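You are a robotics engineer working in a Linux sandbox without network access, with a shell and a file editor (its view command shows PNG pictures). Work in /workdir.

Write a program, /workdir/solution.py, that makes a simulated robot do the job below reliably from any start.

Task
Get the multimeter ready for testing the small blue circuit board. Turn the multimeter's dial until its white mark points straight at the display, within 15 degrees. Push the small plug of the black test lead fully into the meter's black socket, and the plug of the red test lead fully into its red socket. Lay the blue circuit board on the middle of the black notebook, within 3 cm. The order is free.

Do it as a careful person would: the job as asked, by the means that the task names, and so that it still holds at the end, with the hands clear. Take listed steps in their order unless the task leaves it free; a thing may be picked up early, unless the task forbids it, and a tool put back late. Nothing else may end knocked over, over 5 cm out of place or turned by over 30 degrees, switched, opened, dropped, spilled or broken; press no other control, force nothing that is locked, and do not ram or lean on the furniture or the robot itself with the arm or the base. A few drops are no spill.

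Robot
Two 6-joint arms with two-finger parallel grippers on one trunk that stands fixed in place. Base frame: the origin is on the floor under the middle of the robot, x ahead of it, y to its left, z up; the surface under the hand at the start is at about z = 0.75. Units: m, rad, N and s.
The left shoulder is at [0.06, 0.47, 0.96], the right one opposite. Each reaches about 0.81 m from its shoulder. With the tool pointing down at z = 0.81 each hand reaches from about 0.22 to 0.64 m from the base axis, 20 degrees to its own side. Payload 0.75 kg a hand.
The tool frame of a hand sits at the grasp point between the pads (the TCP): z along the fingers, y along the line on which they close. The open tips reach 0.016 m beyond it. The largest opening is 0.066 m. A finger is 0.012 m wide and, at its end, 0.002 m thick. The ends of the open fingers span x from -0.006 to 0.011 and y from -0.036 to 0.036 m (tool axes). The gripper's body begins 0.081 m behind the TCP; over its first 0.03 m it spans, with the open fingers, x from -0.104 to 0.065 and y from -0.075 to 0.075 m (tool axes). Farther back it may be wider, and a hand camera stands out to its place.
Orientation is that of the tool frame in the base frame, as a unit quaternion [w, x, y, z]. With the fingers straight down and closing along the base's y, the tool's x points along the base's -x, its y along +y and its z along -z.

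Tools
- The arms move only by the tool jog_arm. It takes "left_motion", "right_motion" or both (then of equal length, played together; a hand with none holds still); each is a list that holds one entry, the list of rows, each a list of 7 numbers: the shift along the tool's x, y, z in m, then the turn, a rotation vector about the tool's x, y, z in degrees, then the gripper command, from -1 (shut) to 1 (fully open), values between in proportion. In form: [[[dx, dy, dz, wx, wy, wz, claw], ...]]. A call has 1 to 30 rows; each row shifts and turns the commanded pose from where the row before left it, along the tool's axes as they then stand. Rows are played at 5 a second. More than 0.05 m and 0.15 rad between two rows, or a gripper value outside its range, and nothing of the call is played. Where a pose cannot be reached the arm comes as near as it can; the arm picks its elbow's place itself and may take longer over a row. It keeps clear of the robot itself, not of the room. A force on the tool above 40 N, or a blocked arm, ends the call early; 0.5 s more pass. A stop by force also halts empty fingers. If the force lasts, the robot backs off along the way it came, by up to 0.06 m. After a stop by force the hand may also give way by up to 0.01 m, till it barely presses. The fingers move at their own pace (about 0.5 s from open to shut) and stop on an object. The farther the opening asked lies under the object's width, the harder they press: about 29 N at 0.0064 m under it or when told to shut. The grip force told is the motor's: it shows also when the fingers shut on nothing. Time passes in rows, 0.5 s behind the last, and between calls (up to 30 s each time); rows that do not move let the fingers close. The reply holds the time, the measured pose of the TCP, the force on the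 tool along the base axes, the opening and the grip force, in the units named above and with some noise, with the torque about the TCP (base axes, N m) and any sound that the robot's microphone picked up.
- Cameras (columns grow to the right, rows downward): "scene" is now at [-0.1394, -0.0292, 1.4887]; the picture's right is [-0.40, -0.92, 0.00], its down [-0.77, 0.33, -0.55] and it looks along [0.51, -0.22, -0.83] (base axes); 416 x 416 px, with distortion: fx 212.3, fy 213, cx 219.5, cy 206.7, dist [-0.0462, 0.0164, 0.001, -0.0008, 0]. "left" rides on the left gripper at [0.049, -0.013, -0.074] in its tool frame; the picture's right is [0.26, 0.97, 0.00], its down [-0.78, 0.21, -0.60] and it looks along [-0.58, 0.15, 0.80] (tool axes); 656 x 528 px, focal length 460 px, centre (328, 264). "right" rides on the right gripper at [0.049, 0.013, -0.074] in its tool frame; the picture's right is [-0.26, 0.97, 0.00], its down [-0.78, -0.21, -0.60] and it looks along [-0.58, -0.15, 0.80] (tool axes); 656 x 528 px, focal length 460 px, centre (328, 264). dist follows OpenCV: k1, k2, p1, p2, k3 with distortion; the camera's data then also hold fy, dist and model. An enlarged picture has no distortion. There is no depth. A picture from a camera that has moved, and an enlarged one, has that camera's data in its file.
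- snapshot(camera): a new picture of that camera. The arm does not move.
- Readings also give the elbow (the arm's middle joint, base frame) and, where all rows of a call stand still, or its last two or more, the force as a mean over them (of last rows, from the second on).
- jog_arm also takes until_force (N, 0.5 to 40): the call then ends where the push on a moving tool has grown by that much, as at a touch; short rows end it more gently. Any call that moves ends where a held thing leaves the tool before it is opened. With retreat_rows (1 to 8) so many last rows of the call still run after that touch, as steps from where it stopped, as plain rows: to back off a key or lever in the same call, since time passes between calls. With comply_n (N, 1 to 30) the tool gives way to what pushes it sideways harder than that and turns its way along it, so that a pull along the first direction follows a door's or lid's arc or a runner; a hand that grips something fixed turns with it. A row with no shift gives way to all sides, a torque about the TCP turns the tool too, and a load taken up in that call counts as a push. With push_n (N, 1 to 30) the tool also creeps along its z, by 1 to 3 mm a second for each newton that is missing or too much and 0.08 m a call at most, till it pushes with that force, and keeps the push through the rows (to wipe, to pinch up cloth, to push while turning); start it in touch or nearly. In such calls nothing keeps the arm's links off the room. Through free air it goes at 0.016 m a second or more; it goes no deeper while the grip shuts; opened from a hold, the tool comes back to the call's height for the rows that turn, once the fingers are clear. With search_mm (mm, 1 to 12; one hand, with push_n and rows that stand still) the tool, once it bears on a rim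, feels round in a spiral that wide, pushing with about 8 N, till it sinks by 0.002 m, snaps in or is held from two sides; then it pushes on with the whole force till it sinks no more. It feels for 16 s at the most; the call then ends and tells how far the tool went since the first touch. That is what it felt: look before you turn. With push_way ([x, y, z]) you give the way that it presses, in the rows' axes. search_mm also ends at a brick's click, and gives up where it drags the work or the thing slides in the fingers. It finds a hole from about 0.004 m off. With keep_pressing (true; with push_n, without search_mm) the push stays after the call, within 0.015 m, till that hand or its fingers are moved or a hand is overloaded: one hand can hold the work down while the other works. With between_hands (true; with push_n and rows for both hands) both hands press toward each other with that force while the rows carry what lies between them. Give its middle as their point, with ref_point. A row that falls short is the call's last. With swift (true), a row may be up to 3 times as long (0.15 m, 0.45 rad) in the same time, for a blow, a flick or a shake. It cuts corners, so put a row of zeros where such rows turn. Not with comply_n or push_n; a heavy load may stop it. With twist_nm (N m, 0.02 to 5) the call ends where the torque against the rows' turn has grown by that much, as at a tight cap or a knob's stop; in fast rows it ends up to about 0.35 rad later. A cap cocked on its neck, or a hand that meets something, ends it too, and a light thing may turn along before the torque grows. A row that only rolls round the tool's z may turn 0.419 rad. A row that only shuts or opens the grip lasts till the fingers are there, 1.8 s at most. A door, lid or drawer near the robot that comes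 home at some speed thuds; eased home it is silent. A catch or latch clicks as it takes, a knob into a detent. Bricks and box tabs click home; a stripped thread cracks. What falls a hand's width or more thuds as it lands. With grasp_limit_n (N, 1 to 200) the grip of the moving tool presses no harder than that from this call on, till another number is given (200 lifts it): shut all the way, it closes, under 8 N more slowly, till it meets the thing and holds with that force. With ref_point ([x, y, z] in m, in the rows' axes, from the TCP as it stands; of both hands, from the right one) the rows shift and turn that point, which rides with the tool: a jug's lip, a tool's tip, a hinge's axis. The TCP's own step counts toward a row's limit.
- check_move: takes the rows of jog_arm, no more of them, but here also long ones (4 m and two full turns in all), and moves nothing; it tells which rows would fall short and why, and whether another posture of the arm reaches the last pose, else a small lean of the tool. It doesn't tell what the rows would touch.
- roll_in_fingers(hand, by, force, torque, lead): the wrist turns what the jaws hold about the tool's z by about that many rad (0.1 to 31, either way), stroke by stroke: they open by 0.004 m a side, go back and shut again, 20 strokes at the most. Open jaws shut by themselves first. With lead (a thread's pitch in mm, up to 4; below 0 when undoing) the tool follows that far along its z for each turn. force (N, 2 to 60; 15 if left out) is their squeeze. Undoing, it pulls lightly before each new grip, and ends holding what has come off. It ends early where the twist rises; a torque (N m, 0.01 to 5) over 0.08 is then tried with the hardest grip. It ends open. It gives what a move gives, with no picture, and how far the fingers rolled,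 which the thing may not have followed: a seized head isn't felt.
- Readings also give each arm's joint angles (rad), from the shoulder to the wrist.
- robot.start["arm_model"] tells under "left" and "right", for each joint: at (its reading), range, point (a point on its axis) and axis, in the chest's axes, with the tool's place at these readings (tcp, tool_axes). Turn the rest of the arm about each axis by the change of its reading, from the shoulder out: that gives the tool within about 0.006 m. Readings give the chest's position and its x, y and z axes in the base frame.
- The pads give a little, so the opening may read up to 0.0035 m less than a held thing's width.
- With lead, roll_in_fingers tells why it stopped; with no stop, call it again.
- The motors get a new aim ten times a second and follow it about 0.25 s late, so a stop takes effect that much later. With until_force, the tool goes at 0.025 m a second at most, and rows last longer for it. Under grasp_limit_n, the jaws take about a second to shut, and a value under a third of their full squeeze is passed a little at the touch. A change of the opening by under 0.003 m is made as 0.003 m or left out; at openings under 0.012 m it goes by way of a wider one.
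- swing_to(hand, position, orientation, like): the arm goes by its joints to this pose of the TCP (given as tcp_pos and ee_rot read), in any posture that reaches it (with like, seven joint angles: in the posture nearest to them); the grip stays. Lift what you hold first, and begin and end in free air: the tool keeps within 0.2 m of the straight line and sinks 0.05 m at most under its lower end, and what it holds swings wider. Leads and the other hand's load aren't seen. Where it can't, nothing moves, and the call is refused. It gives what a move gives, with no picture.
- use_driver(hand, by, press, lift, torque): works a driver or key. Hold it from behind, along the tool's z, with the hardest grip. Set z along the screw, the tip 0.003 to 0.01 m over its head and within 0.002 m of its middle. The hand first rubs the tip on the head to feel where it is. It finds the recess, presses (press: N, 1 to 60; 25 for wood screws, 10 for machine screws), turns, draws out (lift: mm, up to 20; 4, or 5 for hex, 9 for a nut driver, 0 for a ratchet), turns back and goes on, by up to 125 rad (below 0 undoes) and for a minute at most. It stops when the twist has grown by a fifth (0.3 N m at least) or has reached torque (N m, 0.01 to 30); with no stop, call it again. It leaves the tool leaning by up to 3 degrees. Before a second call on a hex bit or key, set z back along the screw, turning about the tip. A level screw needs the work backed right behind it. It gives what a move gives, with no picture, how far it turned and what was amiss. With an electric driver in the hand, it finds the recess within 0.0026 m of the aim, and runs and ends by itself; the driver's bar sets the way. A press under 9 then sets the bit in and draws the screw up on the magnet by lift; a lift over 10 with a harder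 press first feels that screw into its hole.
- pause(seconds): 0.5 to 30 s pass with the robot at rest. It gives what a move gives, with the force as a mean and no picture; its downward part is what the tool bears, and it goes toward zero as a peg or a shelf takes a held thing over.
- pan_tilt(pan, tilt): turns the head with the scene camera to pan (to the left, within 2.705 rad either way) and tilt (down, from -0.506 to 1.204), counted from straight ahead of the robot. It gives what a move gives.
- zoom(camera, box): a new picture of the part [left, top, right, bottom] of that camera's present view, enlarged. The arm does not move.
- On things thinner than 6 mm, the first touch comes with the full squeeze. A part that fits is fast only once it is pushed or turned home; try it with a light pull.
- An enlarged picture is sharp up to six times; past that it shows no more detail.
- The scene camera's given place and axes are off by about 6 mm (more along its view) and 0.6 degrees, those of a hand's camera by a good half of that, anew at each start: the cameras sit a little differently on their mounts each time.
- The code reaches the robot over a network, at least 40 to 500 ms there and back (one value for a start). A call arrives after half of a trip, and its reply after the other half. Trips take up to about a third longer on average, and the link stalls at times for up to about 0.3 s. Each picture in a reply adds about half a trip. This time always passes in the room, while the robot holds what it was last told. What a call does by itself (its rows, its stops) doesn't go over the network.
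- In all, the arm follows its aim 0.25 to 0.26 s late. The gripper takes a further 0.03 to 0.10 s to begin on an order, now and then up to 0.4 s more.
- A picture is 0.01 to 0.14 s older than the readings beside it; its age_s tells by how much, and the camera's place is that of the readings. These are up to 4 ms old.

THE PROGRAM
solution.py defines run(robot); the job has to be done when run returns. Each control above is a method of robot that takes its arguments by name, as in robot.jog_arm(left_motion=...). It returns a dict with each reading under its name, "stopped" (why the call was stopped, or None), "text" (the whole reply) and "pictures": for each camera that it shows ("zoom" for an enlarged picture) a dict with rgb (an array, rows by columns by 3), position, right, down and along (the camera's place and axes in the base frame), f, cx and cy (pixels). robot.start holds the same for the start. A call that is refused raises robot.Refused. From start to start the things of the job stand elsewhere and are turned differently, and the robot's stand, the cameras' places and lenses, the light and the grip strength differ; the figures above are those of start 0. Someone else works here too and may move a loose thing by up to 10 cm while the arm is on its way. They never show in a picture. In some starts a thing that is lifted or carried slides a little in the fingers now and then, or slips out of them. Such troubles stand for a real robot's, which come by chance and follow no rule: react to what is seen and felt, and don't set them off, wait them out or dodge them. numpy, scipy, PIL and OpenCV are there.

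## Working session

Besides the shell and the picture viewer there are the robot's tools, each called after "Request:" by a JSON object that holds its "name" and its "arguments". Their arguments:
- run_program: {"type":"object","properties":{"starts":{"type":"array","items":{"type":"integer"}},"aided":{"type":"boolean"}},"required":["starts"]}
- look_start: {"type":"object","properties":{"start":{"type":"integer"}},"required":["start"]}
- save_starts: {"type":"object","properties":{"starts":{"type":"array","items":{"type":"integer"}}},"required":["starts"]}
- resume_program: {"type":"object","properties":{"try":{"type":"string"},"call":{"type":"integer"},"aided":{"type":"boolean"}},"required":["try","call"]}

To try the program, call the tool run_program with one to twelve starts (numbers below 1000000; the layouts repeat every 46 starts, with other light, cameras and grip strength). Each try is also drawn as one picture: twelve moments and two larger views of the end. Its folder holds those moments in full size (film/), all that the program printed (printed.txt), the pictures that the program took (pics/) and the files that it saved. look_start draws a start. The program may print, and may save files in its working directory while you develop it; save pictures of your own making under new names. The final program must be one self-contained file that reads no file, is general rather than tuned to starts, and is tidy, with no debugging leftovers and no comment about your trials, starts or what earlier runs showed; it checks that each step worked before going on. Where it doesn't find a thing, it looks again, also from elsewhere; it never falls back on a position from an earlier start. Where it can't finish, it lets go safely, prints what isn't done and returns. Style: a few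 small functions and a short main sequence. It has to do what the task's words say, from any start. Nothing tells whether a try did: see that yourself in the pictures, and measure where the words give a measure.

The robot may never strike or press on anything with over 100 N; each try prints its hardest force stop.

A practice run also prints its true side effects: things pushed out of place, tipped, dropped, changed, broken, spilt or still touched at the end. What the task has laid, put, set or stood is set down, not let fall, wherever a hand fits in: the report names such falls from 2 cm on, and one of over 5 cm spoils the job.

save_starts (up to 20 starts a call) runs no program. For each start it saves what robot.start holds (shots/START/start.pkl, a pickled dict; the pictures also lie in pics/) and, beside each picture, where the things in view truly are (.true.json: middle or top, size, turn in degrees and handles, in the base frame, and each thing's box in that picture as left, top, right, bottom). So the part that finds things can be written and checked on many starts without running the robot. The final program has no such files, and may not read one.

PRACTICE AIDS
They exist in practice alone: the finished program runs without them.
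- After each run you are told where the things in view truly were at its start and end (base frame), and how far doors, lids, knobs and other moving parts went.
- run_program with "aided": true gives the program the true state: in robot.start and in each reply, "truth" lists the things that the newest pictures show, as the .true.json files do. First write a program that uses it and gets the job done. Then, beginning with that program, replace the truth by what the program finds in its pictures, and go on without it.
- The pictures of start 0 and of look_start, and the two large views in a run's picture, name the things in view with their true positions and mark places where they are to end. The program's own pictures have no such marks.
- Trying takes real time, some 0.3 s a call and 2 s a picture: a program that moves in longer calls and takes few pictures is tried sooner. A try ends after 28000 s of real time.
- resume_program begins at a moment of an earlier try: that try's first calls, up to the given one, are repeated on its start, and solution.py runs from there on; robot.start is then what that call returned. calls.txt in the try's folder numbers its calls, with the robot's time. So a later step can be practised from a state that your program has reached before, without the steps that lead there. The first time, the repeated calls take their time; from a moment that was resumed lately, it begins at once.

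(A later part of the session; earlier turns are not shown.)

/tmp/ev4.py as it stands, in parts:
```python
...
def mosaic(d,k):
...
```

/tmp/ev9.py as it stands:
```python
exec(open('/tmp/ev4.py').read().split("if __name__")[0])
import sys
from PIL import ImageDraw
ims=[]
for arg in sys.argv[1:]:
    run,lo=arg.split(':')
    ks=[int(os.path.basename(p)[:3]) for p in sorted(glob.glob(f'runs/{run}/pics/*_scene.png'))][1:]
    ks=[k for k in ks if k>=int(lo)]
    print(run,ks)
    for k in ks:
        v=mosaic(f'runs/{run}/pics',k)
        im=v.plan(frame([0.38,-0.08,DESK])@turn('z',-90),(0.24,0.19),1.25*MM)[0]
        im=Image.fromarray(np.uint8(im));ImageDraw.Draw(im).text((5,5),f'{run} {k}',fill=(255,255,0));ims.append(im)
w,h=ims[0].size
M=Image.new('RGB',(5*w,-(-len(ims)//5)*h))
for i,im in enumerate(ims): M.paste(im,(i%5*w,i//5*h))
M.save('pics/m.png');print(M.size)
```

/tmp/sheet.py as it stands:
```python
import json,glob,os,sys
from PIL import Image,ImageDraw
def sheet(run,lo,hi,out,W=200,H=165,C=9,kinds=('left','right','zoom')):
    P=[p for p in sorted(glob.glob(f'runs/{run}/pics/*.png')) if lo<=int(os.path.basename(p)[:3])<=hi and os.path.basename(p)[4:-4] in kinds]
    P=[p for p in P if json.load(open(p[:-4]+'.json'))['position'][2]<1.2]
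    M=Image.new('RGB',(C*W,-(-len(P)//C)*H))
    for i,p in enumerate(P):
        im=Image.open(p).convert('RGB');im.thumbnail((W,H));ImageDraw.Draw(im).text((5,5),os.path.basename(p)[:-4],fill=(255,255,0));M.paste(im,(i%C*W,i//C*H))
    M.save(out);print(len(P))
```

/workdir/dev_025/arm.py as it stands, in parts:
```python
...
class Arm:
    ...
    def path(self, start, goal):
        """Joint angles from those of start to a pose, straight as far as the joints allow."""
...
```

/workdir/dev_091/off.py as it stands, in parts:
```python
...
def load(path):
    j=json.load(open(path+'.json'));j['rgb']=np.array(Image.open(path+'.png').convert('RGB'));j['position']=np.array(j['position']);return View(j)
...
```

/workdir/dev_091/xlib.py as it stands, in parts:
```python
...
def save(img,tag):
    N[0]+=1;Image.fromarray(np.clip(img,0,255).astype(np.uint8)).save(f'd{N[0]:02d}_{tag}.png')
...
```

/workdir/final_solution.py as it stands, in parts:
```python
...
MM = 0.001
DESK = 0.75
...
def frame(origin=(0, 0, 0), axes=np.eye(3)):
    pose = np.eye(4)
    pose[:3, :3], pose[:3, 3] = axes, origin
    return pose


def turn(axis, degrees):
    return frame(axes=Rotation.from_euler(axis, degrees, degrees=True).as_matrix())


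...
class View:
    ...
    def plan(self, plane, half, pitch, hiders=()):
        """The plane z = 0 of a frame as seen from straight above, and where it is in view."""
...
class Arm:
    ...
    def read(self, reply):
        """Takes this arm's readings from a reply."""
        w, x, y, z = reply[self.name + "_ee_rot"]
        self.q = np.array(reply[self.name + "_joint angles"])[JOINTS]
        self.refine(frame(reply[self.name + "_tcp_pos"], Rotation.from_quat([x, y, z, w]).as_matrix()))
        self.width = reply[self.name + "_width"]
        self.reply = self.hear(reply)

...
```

```bash
cd /workdir && sed -n 1340,1772p solution.py
```

```text
def plug_grips(bench, plug):
    """Costs, arms and those holds on a plug for which there is room."""
    for arm, (cost, grip) in product(bench.arms, holds(plug)):
        pose = plug @ grip
        room = gap(apply(pose, finger_edges(opening_for(plug))), bench.blocks[1:])
        if room > (2 - bench.tries) * MM and all(arm.reaches(backed(pose, way), bench.blocks) for way in (0, 0.033)):
            yield cost + max(1 - room / 0.01, 0) + arm.strain(pose), arm, grip


def carry_cost(bench, arm, plug, place, grip):
    """The cost of taking a plug to a place: least where its lead runs back the way it came."""
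    pose = place @ grip
    if not (arm.reaches(pose, bench.blocks) and arm.reaches(raised(pose, 0.025), bench.blocks)):
        return np.inf
    change = np.degrees(arm.joints_for(pose) - arm.solve(plug @ grip)) * arm.sense
    turned = change[0] - change[5] + wrap(heading(place) - heading(plug) - change[0] + change[5])
    trail = apply(inverse(plug), place[:3, 3]) - [0.06, 0, 0]
    return ((turned - np.degrees(np.arctan2(-trail[1], -trail[0]))) / 120) ** 2 + 2 * arm.strain(pose)


def room_beside(bench, pose, widths):
    """How near the fingers, so wide open at a pose in the meter's frame, come to a seated plug."""
    tips = apply(pose, np.vstack([finger_edges(width) for width in widths]))
    spines = [apply(other, np.linspace([0, 0, 0], [18 * MM, 0, 0], 7)) for other in bench.seated.values()]
    return norm((tips[tips[:, 2] < 17 * MM, None] - np.reshape(spines, (-1, 3)))[..., :2]).min(initial=1) - 4.5 * MM


def seats(bench, arm, colour, plug, grip):
    """Costs and places in the meter's frame for taking the plug to its socket with this grip."""
    for swing in range(-90, 91, 15):
        place = level(SOCKETS[colour], AWAY[colour] + swing)
        room = room_beside(bench, place @ grip, (8 * MM, 14 * MM))
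        if room > 0:
            patches = bench.in_sight(arm, bench.meter @ raised(place, 8 * MM) @ grip)
            cost = (swing / 150) ** 2 + max(1 - room / (4 * MM), 0) + max(1 - patches / 20, 0)
            yield cost + carry_cost(bench, arm, plug, bench.meter @ place, grip), place


def plug_plans(bench, colour, plug):
    """Costs, arms, grips and places for taking a standing plug to its socket."""
    return [(cost + onward, arm, grip, place) for cost, arm, grip in plug_grips(bench, plug)
            for onward, place in seats(bench, arm, colour, plug, grip)]


def stopovers(bench, arm, colour, plug, grip):
    """Costs and poses on the bare desk where the plug can be stood and gripped anew."""
    target = (apply(bench.meter, SOCKETS[colour]) + [0.3, 0, DESK]) / 2
    for place in sorted(bench.free_places(0.02, 0.02), key=lambda place: norm(place - target))[:56:7]:
        cost, yaw = min((carry_cost(bench, arm, plug, level(place, yaw), grip), yaw) for yaw in range(0, 360, 30))
        if cost < np.inf:
            stood = level(place, yaw)
            yield 2 * cost + least(plug_plans(bench, colour, stood)) + 3 * norm(place - target), stood


def meetings(bench, giver, colour, lying, hold):
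    """Costs, poses in the air and holds with which the other hand can take the plug by its body."""
    taker, side = bench.other(giver), np.sign(roll_of(lying))
    places = grid((0.3, 0.36, 2), (-0.06, 0.06, 3), (MEETING, MEETING, 1))
    for place, yaw, grip in product(places, range(0, 360, 30), (body_hold(0, 22), body_hold(0, 34))):
        plug = level(place, yaw) @ turn("x", 40 * side)
        room = norm(apply(hold, finger_edges(7 * MM))[:, None] - apply(grip, finger_edges(16 * MM))).min()
        if room > 3 * MM and plug[1, 2] * np.sign(taker.shoulder[1]) > 0.3 and giver.reaches(plug @ hold, bench.blocks):
            ways = [level(place, yaw + more) @ turn("x", 40 * side) @ grip for more in (-8, 8)]
            if all(taker.reaches(pose, bench.blocks) for pose in [backed(plug @ grip, 0.1), *ways]):
                cost = carry_cost(bench, giver, lying, plug, hold) + taker.strain(plug @ grip) - abs(plug[1, 2])
                yield cost + max(2 - room / (3 * MM), 0) + least(seats(bench, taker, colour, plug, grip)), plug, grip


def see_plug(arm, colour, guesses, reach):
    """The pose of a plug that is like one of the guesses, and its score. The guesses come in groups;
    the next one is tried where something like a plug shows, but not quite. A toppled pose needs a
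    better fit, and most of all an inverted one, which from above has an upright plug's outline."""
    middle = apply(guesses[0][0], NECK)
    view = arm.look(middle, norm(apply(arm.pose, arm.lens.pose[:3, 3]) - middle) / (0.03 + 1.5 * reach))
    found = []
    for group in guesses:
        score, plug = search_plug(view, colour, group, reach, arm.fingers)
        doubt = np.interp(abs(roll_of(plug)), [18, 22, 130, 160], [0, 0.25, 0.25, 0.75])
        found.append((score - doubt, plug))
        if score > 1.3:
            break
    score, plug = max(found, key=lambda entry: entry[0])
    return score, plug


def see_held(arm, held, parts=PLUG + [PIN]):
    """The plug's pose in the fingers, from the last one."""
    arm.expect(4.5 * MM, 11 * MM, "the plug")
    view = arm.look(apply(arm.pose, TIP), 2.6)
    near = [arm.fingers[int(arm.lens.pose[1, 3] > 0)]]
    fits, guess = [], arm.pose @ held
    for slid in np.array([0, 1.5, -1.5, 4, -4]) * MM:
        score, plug = fit_plug(view, guess @ frame(slid * UP), parts, near, [0.0015, 0.0007, 0.002, 0.02, 0.1, 0.1])
        fits.append((score - 50 * norm(plug[:3, 3] - guess[:3, 3]), plug))
        if len(fits) >= 3 and max(fit[0] for fit in fits) > 1.1:
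            break
    score, plug = max(fits, key=lambda fit: fit[0])
    held = inverse(arm.pose) @ plug
    axis, side = held[:3, 2] * [1, 0, 1] / norm(held[::2, 2]), [0, np.sign(held[1, 1]), 0]
    return frame(held[:3, 3], np.column_stack([np.cross(side, axis), side, axis]))


def plug_guesses(bench, colour):
    """Where the plug has been, whatever is like it and could be gripped, and the multimeter's face."""
    yield from reversed(bench.haunts[colour])
    for view, hiders in bench.views():
        for score, guess in sorted(plug_likenesses(view, colour, hiders), key=lambda entry: -entry[0])[:3]:
            grips = (grip for turned in yawed(60, 180) for grip in plug_grips(bench, guess @ turned))
            if score > 0.6 - 0.06 * bench.tries and any(grips):
                yield guess[:3, 3]
        if bench.haunts[colour]:
            yield from apply(bench.meter, grid((0.012, -0.012, 2), (-0.036, 0.044, 3), (0, 0, 1)))


def find_plug(bench, colour):
    """Looks from near by at wherever the plug may be, till it sees it standing, leaning or lying."""
    tried = [np.zeros(3)]
    for guess in plug_guesses(bench, colour):
        new = norm(tried - guess).min() > 0.012
        if new and any(arm.viewpoints(guess, bench.blocks, 0.15, 22) for arm in bench.arms):
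            tried.append(guess)
            arm = bench.face(guess, 0.15, 22)
            if guess[2] > COVER:
                bench.see_meter(arm)
            score, plug = see_plug(arm, colour, stances(guess), 0.035 if bench.tries else 0.025)
            if score > max(0.85 - 0.06 * bench.tries, 0.66) and gap(apply(plug, NECK), bench.blocks[1:4]) > 0:
                bench.haunts[colour].append(np.r_[plug[:2, 3], guess[2]])
                return plug
    raise Trouble(f"the {colour} plug was not found")


def see_again(arm, colour, plug, reach):
    """The pose of a plug that is about where it was thought to be."""
    neck = frame(apply(plug, NECK))
    guesses = [neck @ turn("z", yaw) @ inverse(neck) @ plug for yaw in range(-28, 29, 8) if abs(yaw) < 13 + 500 * reach]
    score, seen = see_plug(arm, colour, [guesses], reach)
    if score < 0.6 or lies(seen) != lies(plug):
        raise Trouble(f"the {colour} plug is not where it was seen")
    return seen


def grip_plug(bench, arm, colour, plug, grip):
    """Shuts the fingers on the plug, right down on the desk if it lies; gives its pose in them."""
    arm.travel(backed(as_gripped(plug) @ grip, 0.033), bench.blocks)
    arm.grip(opening_for(plug))
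    for height, reach in [(0.013, 0.02), (-(2.5 + bench.tries / 2) * MM * lies(plug), 0.004)]:
        plug = see_again(arm, colour, plug, reach)
        arm.settle(backed(as_gripped(plug) @ grip, height), 1.4 * MM)
    held = inverse(arm.pose) @ as_gripped(plug)
    held[1, 3] = -held[1, 2] * NECK[2]
    arm.grip(0)
    arm.expect(4.5 * MM, 11 * MM, "the plug")
    return held


def stand_plug(bench, arm, place, held):
    """Sets the held plug down at a place and lets go."""
    arm.travel(raised(place, 0.02) @ inverse(held), bench.blocks, 0.7)
    arm.settle(raised(place, 0.006) @ inverse(held), 2 * MM)
    arm.glide(raised(place, -MM) @ inverse(held))
    arm.release(16 * MM)


def push_home(arm, base, socket, most):
    """Presses the held plug down, ever harder and against its drift, till it snaps in or is felt to miss."""
    rest, start, offs = np.array([arm.aim] * 2), arm.q, []
    for force in range(6, most + 1, 4):
        drift = np.sum(np.subtract(offs, offs[:1]).reshape(-1, 3), 0) * [1, 1, 0]
        pressed = arm.snapped or arm.press(base, -force * UP - 1500 * drift, rest)
        offs.append(apply(arm.pose, base) - socket)
        beside = len(offs) > 1 and offs[0][2] < 0 and norm(offs[0][:2]) > 1.5 * MM
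        if arm.snapped or not pressed or beside or offs[-1][2] < -3 * MM or norm(offs[-1][:2]) > 5 * MM:
            break
    arm.play(rest + arm.snapped * (arm.q - start))


def draws_socket(bench, arm, colour):
    """Pulls the held plug up a little and tells whether its socket is seen to come along."""
    bench.glimpse_meter(arm)
    carried = inverse(arm.pose) @ bench.meter
    arm.glide(raised(arm.pose, 11 * MM))
    meter, agree = bench.pattern.track(arm.look(), arm.pose @ carried, STEADY)
    return agree >= 5 and norm(apply(meter, SOCKETS[colour]) - apply(arm.pose @ carried, SOCKETS[colour])) < 3 * MM


def sits_fast(bench, arm, colour):
    """Tries the held plug with a light pull, at which one that has pinched a lead pops out again."""
    home = arm.pose
    if arm.snapped:
        arm.glide(raised(home, 5 * MM))
    else:
        arm.snapped = draws_socket(bench, arm, colour)
    if arm.snapped:
        arm.glide(raised(home, MM))
    return arm.snapped


def lookouts(bench, arm, pose):
    """Costs and poses near a given one, and turned like it, from which the multimeter shows well."""
    for shift in grid((-0.045, 0.045, 7), (-0.045, 0.045, 7), (0, 0, 1)):
        if arm.reaches(frame(shift) @ pose, bench.blocks, 0.006):
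            yield 4 * norm(shift) + max(1 - bench.in_sight(arm, frame(shift) @ pose) / 32, 0), frame(shift) @ pose


def over(bench, place, held, height):
    """The tool's pose with the held plug at a height over its place on the multimeter."""
    return bench.meter @ raised(place, height) @ inverse(held)


def may_push(bench, arm, place, held):
    """Whether the plug still sits well in the fingers, and the hand has room to push it in."""
    tip = apply(inverse(held), TIP)
    sits = abs(tip[0]) < 5 * MM and 3 * MM < tip[2] < 12 * MM
    return sits and arm.reaches(over(bench, place, held, 0), bench.blocks, 0.004)


def line_up(bench, arm, place, held):
    """Lowers the held plug toward its socket, looking at both on the way. Gives its pose in the fingers."""
    lookout, = cheapest(lookouts(bench, arm, over(bench, place, held, 0.028)), "the socket is out of reach")
    arm.travel(lookout, bench.blocks, 0.7)
    held = see_held(arm, held)
    bench.see_meter(arm)
    arm.glide(over(bench, place, held, 0.024))
    for height, parts in [(11 * MM, PLUG + [PIN]), (6 * MM, PLUG)]:
        arm.settle(over(bench, place, held, height), 1.5 * MM, held[:3, 3])
        held = see_held(arm, held, parts)
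        bench.glimpse_meter(arm)
        if arm.snapped or not may_push(bench, arm, place, held):
            break
    return held


def push_in(bench, arm, place, held, most):
    """Lowers the lined-up plug onto its socket and pushes it with up to so many N."""
    base = held[:3, 3]
    arm.settle(over(bench, place, held, 3.5 * MM), 0.5 * MM, base)
    arm.nudge(base, apply(bench.meter @ place, MM * UP))
    push_home(arm, base, (bench.meter @ place)[:3, 3], most)


def sweep_socket(bench, arm, colour):
    """Strokes the shut fingers across a socket, now one way and now the other, to push a lead off it."""
    axes = np.array([1 if bench.tries % 2 else -1, np.sign(AWAY[colour]), 1]) * MM
    stroke, options = axes * [28, 5, -0.6], []
    for yaw, tilt, aside in product((90, -90, 65, -65, 115, -115), (0, 10, 20), (0, 2)):
        place = frame(SOCKETS[colour] + axes * [-12, aside, -1]) @ downward(yaw, tilt) @ frame(-TIP)
        room = min(room_beside(bench, frame(way) @ place, [0]) for way in np.linspace(0, stroke, 12))
        if room > 1.5 * MM and all(arm.reaches(bench.meter @ raised(place, up), bench.blocks) for up in (0, 0.03)):
            cost = abs(abs(yaw) - 90) / 25 + tilt / 20 + aside / 4 + 2 * arm.strain(bench.meter @ place)
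            options.append((cost, place))
    place, = cheapest(options, "the socket is out of reach")
    arm.travel(bench.meter @ raised(place, 0.03), bench.blocks)
    bench.glimpse_meter(arm)
    arm.grip(0)
    arm.settle(bench.meter @ place, 0.7 * MM)
    arm.nudge(TIP, apply(arm.pose, TIP) + levelled(bench.meter)[:3, :3] @ stroke)
    arm.rise(0.025)
    arm.grip(OPENING)


def next_seat(bench, arm, colour, held, tried=()):
    """The best place for the held plug in its socket, turned unlike those tried so that its lead lies
    otherwise; None where the socket is out of reach with this grip."""
    options = [(cost + sum(max(2 - abs(wrap(heading(place) - heading(old))) / 15, 0) for old in tried), place)
               for cost, place in seats(bench, arm, colour, arm.pose @ held, inverse(held))]
    return min(options + [(10, None)], key=lambda option: option[0])[1]


def seat_plug(bench, arm, colour, place, held):
    """Pushes the held plug into its socket, in several tries. Gives its last pose in the fingers, and
    whether a push has failed."""
    tried = []
    while place is not None and len(tried) < 3:
        held = line_up(bench, arm, place, held)
        if not arm.snapped:
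            if not may_push(bench, arm, place, held):
                break
            push_in(bench, arm, place, held, 46 if len(tried) == 2 else 34)
        if sits_fast(bench, arm, colour):
            bench.seated[colour] = place
            break
        held = see_held(arm, held)
        tried.append(place)
        place = next_seat(bench, arm, colour, held, tried)
    return held, bool(tried)


def plug_is_in(bench, colour):
    """Whether the plug is seen to stand in its socket as it was pushed in."""
    for choice in range(3):
        arm = bench.face(apply(bench.meter, [0, -0.02, 0]), 0.16, 22, choice=choice)
        bench.see_meter(arm)
        place = bench.meter @ bench.seated[colour]
        view = arm.look(apply(place, [0, 0, 8 * MM]), 3.5)
        score, _ = fit_plug(view, place, PLUG, arm.fingers, [0.0001, 0.0001, 0.0002, 0.005, 0.005, 0.1])
        if score > 0.8:
            return True
    return False


def precedence(bench, colour):
    """Least for the plug to be taken first: one near its socket, where the other lead would come to lie
    on it, or near the desk's edge, where the other lead could sweep it off."""
    plug = find_plug(bench, colour)[:3, 3]
    return norm(plug - apply(bench.meter, SOCKETS[colour])) - 4 * max(PLATE_EDGE + 0.06 - plug[0], 0)


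def press_again(bench, colour, plug):
    """Grips a plug that stands in its socket and presses it home. Gives the arm and its pose in the fingers."""
    arm, grip = cheapest(plug_grips(bench, plug), f"the {colour} plug is out of reach")
    bench.take(arm)
    held = grip_plug(bench, arm, colour, plug, grip)
    push_home(arm, held[:3, 3], apply(arm.pose, held[:3, 3]) - 2 * MM * UP, 42)
    if sits_fast(bench, arm, colour):
        bench.seated[colour] = level(SOCKETS[colour], heading(inverse(bench.meter) @ plug))
    return arm, held


def pick_up(bench, arm, colour, plug, grip):
    """Grips the plug and lifts it; gives its pose in the fingers."""
    bench.take(arm)
    held = grip_plug(bench, arm, colour, plug, grip)
    bench.haunts[colour].append(bench.ground(apply(arm.pose, TIP)))
    arm.rise(0.025)
    return held


def hand_over(bench, colour, lying):
    """One hand lifts a lying plug by its sleeve, the other takes it by its body. Gives that arm and
    the plug's pose in its fingers."""
    options = [(cost + onward, giver, hold, plug, grip) for cost, giver, hold in plug_grips(bench, as_gripped(lying))
               for onward, plug, grip in meetings(bench, giver, colour, as_gripped(lying), hold)]
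    giver, hold, plug, grip = cheapest(options, f"the {colour} plug lies out of reach")
    taker = leaver = bench.other(giver)
    bench.take(taker)
    held = pick_up(bench, giver, colour, lying, hold)
    bench.haunts[colour].append(bench.ground(plug[:3, 3]))
    giver.travel(plug @ inverse(held), bench.blocks, 0.7)
    giver.expect(4.5 * MM, 11 * MM, "the plug")
    taker.travel(backed(plug @ grip, 0.1), bench.blocks)
    try:
        held = inverse(giver.pose) @ see_again(taker, colour, giver.pose @ held, 0.035)
        with suppress(Trouble):
            giver.glide(levelled(plug) @ inverse(levelled(giver.pose @ held)) @ giver.pose)
        held, leaver = grip_plug(bench, taker, colour, giver.pose @ held, grip), giver
        taker.gripped_at = level(bench.ground(plug[:3, 3]), heading(plug)) @ inverse(held)
    finally:
        leaver.grip(12 * MM)
        leaver.glide(backed(leaver.pose, 0.08))
        bench.park(leaver)
    return taker, held


def take_plug(bench, colour, seen):
    """Gets the plug into a hand. Gives the arm, the plug's pose in its fingers, and its place in the
    socket, or None where that is out of reach with this grip."""
    in_socket = norm((seen[:3, 3] - apply(bench.meter, SOCKETS[colour])) * [1, 1, 0.2]) < 2.5 * MM
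    if in_socket or lies(seen):
        arm, held = (press_again if in_socket else hand_over)(bench, colour, seen)
        return arm, held, next_seat(bench, arm, colour, held)
    plans = [plan for plan in plug_plans(bench, colour, as_gripped(seen)) if plan[0] < 3 + bench.tries]
    grips = [(*grip, None) for grip in plug_grips(bench, as_gripped(seen))]
    arm, grip, place = cheapest(plans or grips, f"the {colour} plug is out of reach")
    return arm, pick_up(bench, arm, colour, seen, grip), place


def carry_plug(bench, colour, seen):
    """Takes the plug to its socket, or else stands it at a better place."""
    arm, held, place = take_plug(bench, colour, seen)
    try:
        if colour not in bench.seated:
            held, failed = seat_plug(bench, arm, colour, place, see_held(arm, held))
        if colour in bench.seated:
            arm.release(14 * MM)
        else:
            places = stopovers(bench, arm, colour, arm.gripped_at @ held, inverse(held))
            stand_plug(bench, arm, *cheapest(places, "there is no room for a plug"), held)
    finally:
        bench.haunts[colour].append(bench.ground(apply(arm.pose, TIP)))
    if colour not in bench.seated and failed:
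        sweep_socket(bench, arm, colour)


def plug_in(bench, colour):
    """True where the plug is seen home in its socket; else does the next thing to get it there."""
    if colour in bench.seated and plug_is_in(bench, colour):
        return True
    plug = find_plug(bench, colour)
    bench.seated.pop(colour, None)
    carry_plug(bench, colour, plug)
    return False


# ---- The job ----


def attempt(bench, step, *details):
    """The result of a step. After trouble of any kind there is none: the hands let go safely."""
    try:
        if bench.in_doubt:
            bench.find_meter()
        return step(bench, *details)
    except Exception as trouble:
        print(f"Trouble: {trouble}.")
        bench.let_go()
        return None


def persist(bench, step, *details):
    """Repeats a step till it sees its work done, and tells whether it did."""
    for bench.tries in range(8):
        if attempt(bench, step, *details):
            return True
    return False


def run(robot):
    """Dial, board and plugs; then looks all four over again, as a later step may have undone an earlier one."""
    bench = Bench(robot)
    persist(bench, turn_dial)
    persist(bench, lay_board, True)
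    colours = sorted(SOCKETS, key=lambda colour: attempt(bench, precedence, colour) or 1)
    steps = {f"the {colour} plug": (plug_in, colour) for colour in colours}
    steps |= {"the blue board": (lay_board,), "the dial": (turn_dial,)}
    for _ in range(2):
        grips = [arm.gripped_at for arm in bench.arms]
        left = [name for name, step in steps.items() if not persist(bench, *step)]
        if all(arm.gripped_at is grip for arm, grip in zip(bench.arms, grips)):
            break
    for arm in bench.arms:
        with suppress(Trouble):
            bench.park(arm)
    print("Not done: " + ", ".join(left) + "." if left else "All done.")
```

```bash
cd /workdir && python3 /tmp/ev9.py 092_start274:0
```

```text
092_start274 [5, 49, 77, 82, 104, 208, 222]
(1925, 610)
```

View /workdir/pics/m.png

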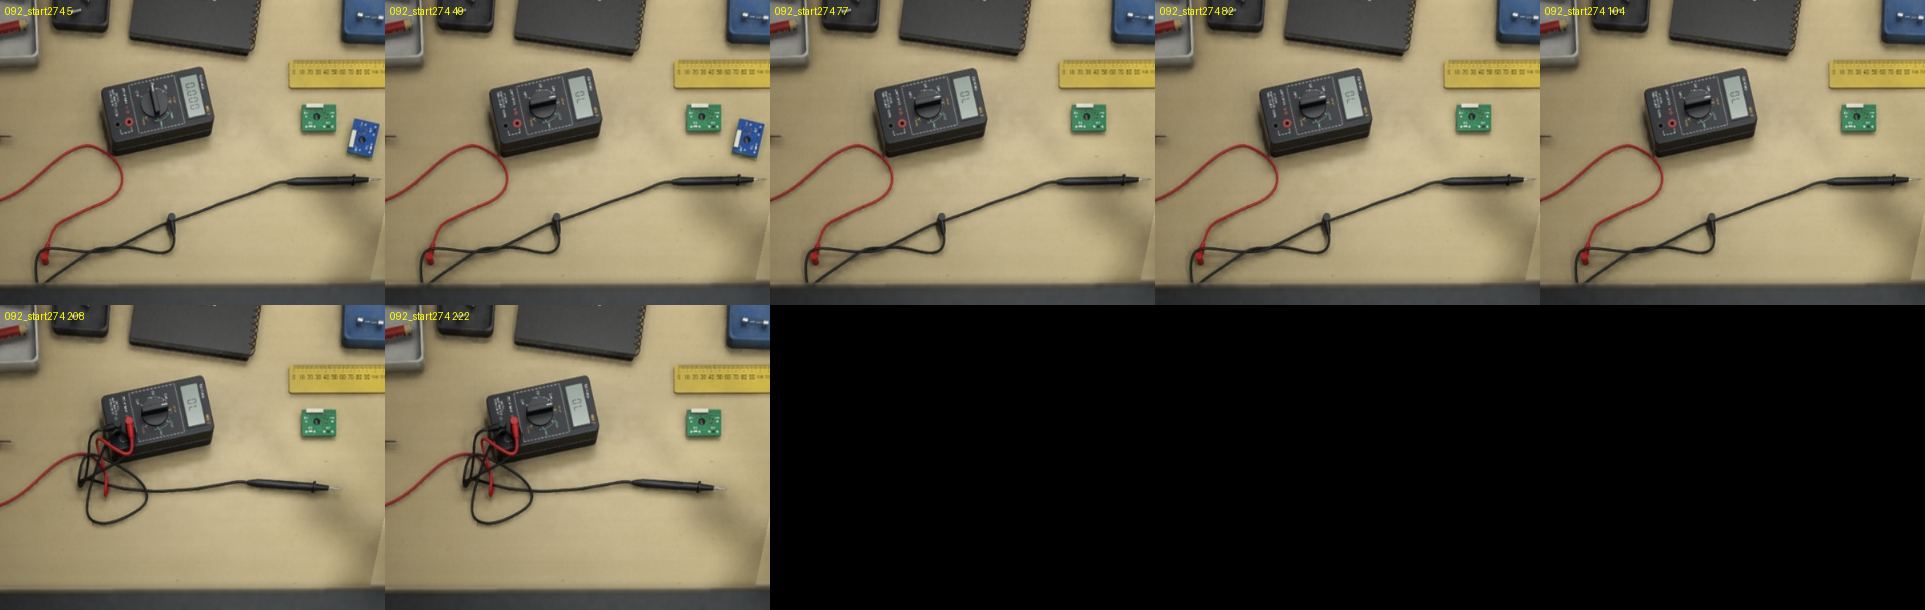

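```bash
cd /workdir && cat runs/092_start275/printed.txt; python3 /tmp/ev9.py 092_start275:0; python3 -c "
exec(open('/tmp/sheet.py').read()); sheet('092_start275',40,260,'pics/s.png',W=200,H=165,C=9)"; grep -l "probe" shots/*/pics/000_scene.true.json | head -3; python3 - <<'E'
import json,glob
p=sorted(glob.glob('/workdir/shots/*/pics/000_scene.true.json'))[0]
d=json.load(open(p))
d=d if isinstance(d,list) else d.get('things',d)
for t in d:
    if 'probe' in json.dumps(t): print(t)
E
```

```text
Trouble: the right arm was stopped: stopped in row 7 (right hand): the held thing left the tool; the commanded pose is now the measured one.
All done.
092_start275 [5, 47, 75, 80, 102, 129, 138, 238, 252]
(1925, 610)
43
shots/0/pics/000_scene.true.json
shots/1/pics/000_scene.true.json
shots/10/pics/000_scene.true.json
{'name': 'test probe', 'centre': [0.348, 0.19, 0.755], 'size': [0.112, 0.013, 0.013], 'yaw': -90.0, 'tilt': 22, 'foot_top_z': [0.746, 0.765], 'box': [103, 225, 132, 236]}
```

View /workdir/pics/m.png

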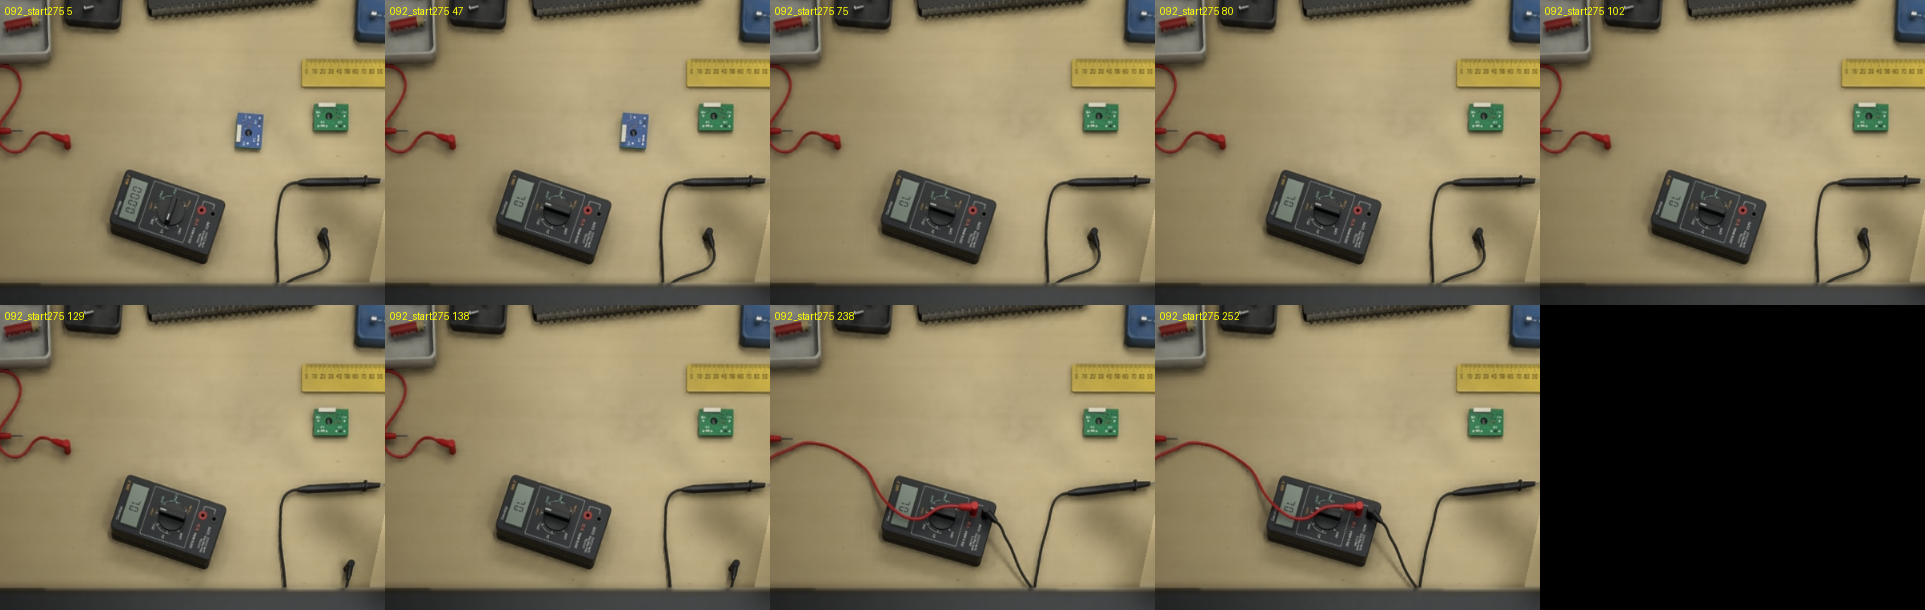

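View /workdir/pics/s.png

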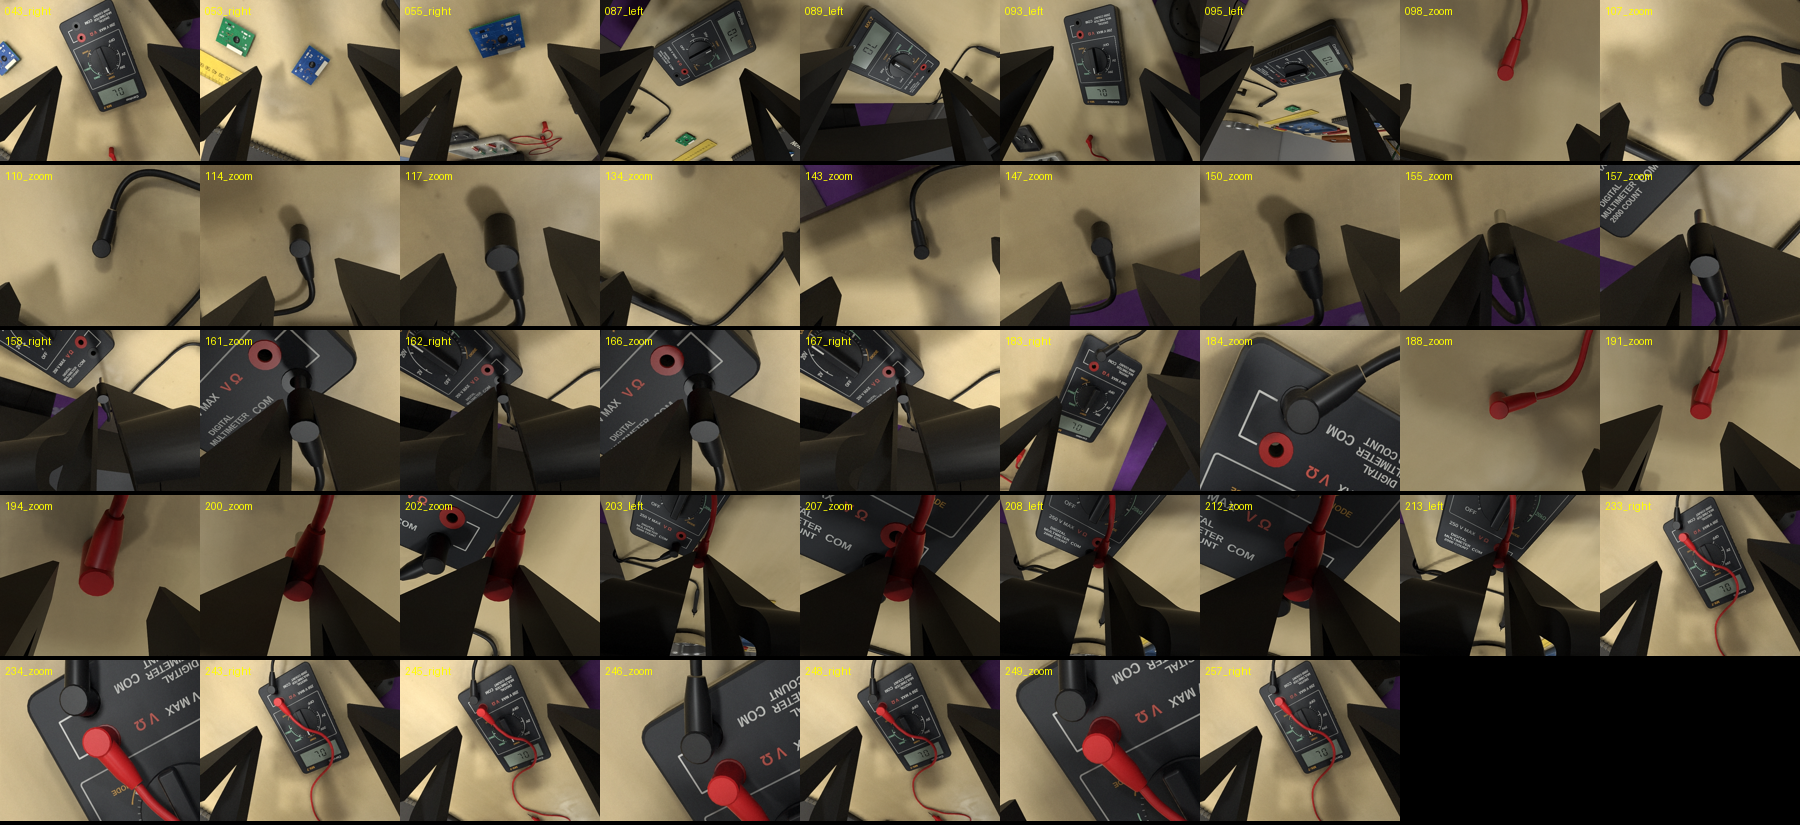

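```bash
cd /workdir && cp solution.py solution_092.py && ls dev && cat mk.sh && cat final.py && cat dev/main.py && cat dev/xlib.py && cat /tmp/ev4.py
```

```text
arm.py
arm0.py
arm1.py
arm2.py
base.py
bench.py
board.py
dbg.py
dial.py
e10.py
e11.py
e12.py
e13.py
e14.py
e15.py
e16.py
e17.py
e18.py
e19.py
e2.py
e20.py
e21.py
e22.py
e23.py
e24.py
e25.py
e26.py
e27.py
e28.py
e29.py
e3.py
e4.py
e5.py
e6.py
e7.py
e8.py
e9.py
faces.pkl
geo.py
held.py
kin.py
lead.py
main.py
meanface.pkl
meter.py
off.py
plug.py
plug0.py
shape.py
xlib.py
#!/bin/bash
cd /workdir/dev; cat geo.py dbg.py meter.py shape.py plug.py held.py arm.py bench.py dial.py board.py lead.py "$@" > ../solution.py; python3 -m py_compile ../solution.py
"""Builds /workdir/final_solution.py from the dev parts, without the debugging."""
import ast,re,sys
PARTS=[('geo',None),('meter',"Seeing the multimeter"),('shape',"Outlines of the fingers and of other bodies"),('plug',"Seeing things by their colour"),
       ('held',"Seeing a plug from near by"),('arm',"Moving an arm"),('bench',"The desk and the two arms"),('dial',"Turning the dial"),
       ('board',"Laying the board"),('lead',"Plugging in the leads"),('main',"The job")]
src=''
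for n,title in PARTS:
    s=open(f'/workdir/dev/{n}.py').read().strip('\n')+'\n'
    src+=(f'\n\n# ---- {title} ----\n\n'+('\n' if s.startswith(('def','class')) else '') if title else '')+s
DBG={'trace','keep','tell','note','save'}
def dbg(n):
    if not isinstance(n,ast.Expr): return False
    v=n.value.body if isinstance(n.value,ast.IfExp) else n.value
    return isinstance(v,ast.Call) and isinstance(v.func,ast.Name) and v.func.id in DBG
lines=src.split('\n');drop=set()
for n in ast.walk(ast.parse(src)):
    if dbg(n): drop|=set(range(n.lineno-1,n.end_lineno))
src='\n'.join(l for k,l in enumerate(lines) if k not in drop and not l.endswith('# dbg'))
src=re.sub(r'spy\((self\.robot\.\w+\([^()]*\))\)',r'\1',src)
open('/workdir/final_solution.py','w').write(src)
tree=ast.parse(src)
import builtins
top={n.name for n in tree.body if isinstance(n,(ast.FunctionDef,ast.ClassDef))}
for n in tree.body:
    if isinstance(n,ast.Assign): top|={t.id for t in ast.walk(n) if isinstance(t,ast.Name) and isinstance(t.ctx,ast.Store)}
    if isinstance(n,(ast.Import,ast.ImportFrom)): top|={(a.asname or a.name) for a in n.names}
loads={n.id for n in ast.walk(tree) if isinstance(n,ast.Name) and isinstance(n.ctx,ast.Load)}
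attrs={n.attr for n in ast.walk(tree) if isinstance(n,ast.Attribute) and isinstance(n.ctx,ast.Load)}
print('unused top',top-loads-{'run'})
print('unused attrs',({n.attr for n in ast.walk(tree) if isinstance(n,ast.Attribute) and isinstance(n.ctx,ast.Store)}|{f.name for c in tree.body if isinstance(c,ast.ClassDef) for f in c.body if isinstance(f,ast.FunctionDef)})-attrs-{'__init__'})
funcs=[n for n in tree.body if isinstance(n,ast.FunctionDef)]+[f for c in tree.body if isinstance(c,ast.ClassDef) for f in c.body if isinstance(f,ast.FunctionDef)]
nodoc=[]
for f in funcs:
    st={n.id for n in ast.walk(f) if isinstance(n,ast.Name) and isinstance(n.ctx,ast.Store)}|{n.arg for n in ast.walk(f) if isinstance(n,ast.arg)}|{n.name for n in ast.walk(f) if isinstance(n,(ast.FunctionDef,ast.ExceptHandler)) and n is not f}
    ld={n.id for n in ast.walk(f) if isinstance(n,ast.Name) and isinstance(n.ctx,ast.Load)}
    if st-ld-{'_','self',None}: print('unused in',f.name,st-ld-{'_','self',None})
    if ld-st-top-set(dir(builtins)): print('UNDEFINED in',f.name,ld-st-top-set(dir(builtins)))
    if (st&top)-{'_'}: print('shadows in',f.name,st&top)
    if not ast.get_docstring(f) and f.end_lineno-f.lineno>3: nodoc.append(f.name)
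    if f.end_lineno-f.lineno>22: print('long',f.name,f.end_lineno-f.lineno)
print('no doc',nodoc)
for k,l in enumerate(src.split('\n')):
    if len(l)>120: print(k+1,len(l),l.strip()[:70])
print(len(src.split('\n')),'lines',len(funcs),'functions')


def attempt(bench, step, *details):
    """The result of a step. After trouble of any kind there is none: the hands let go safely."""
    try:
        if bench.in_doubt:
            bench.find_meter()
        return step(bench, *details)
    except Exception as trouble:
        print(f"Trouble: {trouble}.")
        trace("TROUBLE", trouble, "" if isinstance(trouble, Trouble) else "BUG " + __import__("traceback").format_exc())
        bench.let_go()
        return None


def persist(bench, step, *details):
    """Repeats a step till it sees its work done, and tells whether it did."""
    for bench.tries in range(8):
        if attempt(bench, step, *details):
            return True
    return False


def run(robot):
    """Dial, board and plugs; then looks all four over again, as a later step may have undone an earlier one."""
    bench = Bench(robot)
    persist(bench, turn_dial)
    persist(bench, lay_board, True)
    colours = sorted(SOCKETS, key=lambda colour: attempt(bench, precedence, colour) or 1)
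    steps = {f"the {colour} plug": (plug_in, colour) for colour in colours}
    steps |= {"the blue board": (lay_board,), "the dial": (turn_dial,)}
    for _ in range(2):
        grips = [arm.gripped_at for arm in bench.arms]
        left = [name for name, step in steps.items() if not persist(bench, *step)]
        if all(arm.gripped_at is grip for arm, grip in zip(bench.arms, grips)):
            break
    for arm in bench.arms:
        with suppress(Trouble):
            bench.park(arm)
    print("Not done: " + ", ".join(left) + "." if left else "All done.")
    print('\n'.join(l[:60] for l in LOG if l.startswith(('PLAN r','PLAN bl','PUSH','STOP','LYING','BLIND','SWING')))[:600])  # dbg


import pickle
from PIL import Image
np.set_printoptions(suppress=True,linewidth=200)
N=[0]
LOG=[]
def trace(*w):
    LOG.append(' '.join(str(x) for x in w));open('log.txt','a').write(LOG[-1]+'\n')
def save(img,tag):
    N[0]+=1;Image.fromarray(np.clip(img,0,255).astype(np.uint8)).save(f'd{N[0]:02d}_{tag}.png')
TRUTH=[None]
def spy(r):
    TRUTH[0]=r.get('truth');return r
def keep(tag,v,**k):
    N[0]+=1;trace('keep',N[0],tag)
    jpg=cv2.imencode('.jpg',np.clip(v.rgb,0,255).astype(np.uint8),[cv2.IMWRITE_JPEG_QUALITY,96,cv2.IMWRITE_JPEG_SAMPLING_FACTOR,cv2.IMWRITE_JPEG_SAMPLING_FACTOR_444])[1]
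    pickle.dump(dict(tag=tag,n_=N[0],jpg=jpg,pose=v.pose,f=v.f,centre=v.centre,truth=TRUTH[0],**k),open('views.pkl','ab'))
def note(tag,**k):
    pickle.dump(dict(tag=tag,n_=N[0],truth=None if tag=='jog' else TRUTH[0],**k),open('notes.pkl','ab'))
def truth(r,name):
    return [t for t in r['truth'] if t['name']==name]
def tell(a,tag):
    r=a.reply
    trace(tag,r['stopped'],show(a.pose),a.force,r[a.name+'_ft_torque'],r[a.name+'_width'],r[a.name+'_gripper_force'],[l for l in r['text'].split('\n') if not l.startswith(('left','right','chest','head','clock','truth'))])
def checkpoint(tag,bench,**k):
    arms=[{n:v for n,v in a.__dict__.items() if n not in('robot','reply','lens')}|{'lensd':a.lens.__dict__} for a in bench.arms]
    pickle.dump((arms,{n:v for n,v in bench.__dict__.items() if n not in('robot','arms','pattern')},bench.pattern.__dict__,k),open(f'ck_{tag}.pkl','wb'));trace('checkpoint',tag,[a.reply.get('clock') for a in bench.arms])
def restore(robot,path):
    st,b,f,k=pickle.load(open(path,'rb'));bench=Bench.__new__(Bench);bench.__dict__.update(b);bench.robot=robot;bench.arms=[]
    bench.pattern=Face.__new__(Face);bench.pattern.__dict__=f
    for s in st:
        a=Arm.__new__(Arm);a.lens=View.__new__(View);a.lens.__dict__=s.pop('lensd');a.__dict__.update(s);a.robot=robot;a.read(robot.start);bench.arms.append(a)
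    return bench,k
exec(''.join(open(f'/workdir/dev/{n}.py').read() for n in ('geo','dbg','meter','shape','plug','held','arm','bench','dial','board','off')))
import os
def mosaic(d,k):
    whole=load(f'{d}/{k:03d}_scene')
    class R:
        n=k
        def pan_tilt(s,**k): pass
        def pic(s,p):
            j=json.load(open(p+'.json'));j['rgb']=np.array(Image.open(p+'.png').convert('RGB'));return j
        def snapshot(s,**kw): return {'pictures':{'scene':s.pic(f'{d}/{k:03d}_scene')}}
        def zoom(s,**kw):
            s.n+=1;return {'pictures':{'zoom':s.pic(f'{d}/{s.n:03d}_zoom')}}
    return overhead(R())
def two(view,hiders=(),apart=2,reach=0.45):
    s,b=spot_body(view,'blue',frame([0.42,0,DESK]),BOARD,yawed(10,180),reach,1.5*MM,hiders,apart)
    p=np.int32(view.project(b[:3,3]));old=view.rgb.copy()
    r=int(0.035*view.f/norm(b[:3,3]-view.pose[:3,3]))
    cv2.circle(view.rgb,p,r,(200,180,130),-1)
    s2,b2=spot_body(view,'blue',frame([0.42,0,DESK]),BOARD,yawed(10,180),reach,1.5*MM,hiders,apart)
    view.rgb=old
    return round(s,2),np.round(b[:2,3],2),round(s2,2),np.round(b2[:2,3],2)
if __name__=='__main__':
    for run in sorted(glob.glob('runs/07[4-7]_*')+glob.glob('runs/081_*')):
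        ks=[int(os.path.basename(p)[:3]) for p in sorted(glob.glob(run+'/pics/*_scene.png'))][1:]
        for k in ([ks[0],ks[-1]] if '081_start44' not in run else ks[:4]):
            print(run[5:],k,*two(mosaic(run+'/pics',k)),flush=True)
```

```bash
cd /workdir && cat > /tmp/pv.py <<'E'
exec(open('/tmp/ev4.py').read().split("if __name__")[0])
ims=[]
for run,pl in [('092_start274',[(0.342,-0.26),(0.398,0.19)]),('092_start266',[(0.34,-0.16),(0.401,0.29)]),('092_start270',[(0.291,-0.21),(0.353,0.24)])]:
    ks=[int(os.path.basename(p)[:3]) for p in sorted(glob.glob(f'runs/{run}/pics/*_scene.png'))][1:]
    v=mosaic(f'runs/{run}/pics',ks[0])
    for x,y in pl:
        ims.append(np.uint8(v.plan(frame([x,y,DESK+0.005])@turn('z',-90),(0.1,0.04),0.25*MM)[0]))
Image.fromarray(np.vstack([np.hstack(ims[i:i+2]) for i in (0,2,4)])).save('pics/m.png')
E
python3 /tmp/pv.py; ls runs | cut -c1-3 | uniq -c | tail -22 | tr '\n' ' '
```

```text
      1 071       8 072       8 073      12 074      12 075      12 076      12 077       4 078       1 079       3 080      12 081       1 082       1 083      12 084      12 085      11 086      11 087       1 088       1 089       1 090       5 091      12 092 
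```

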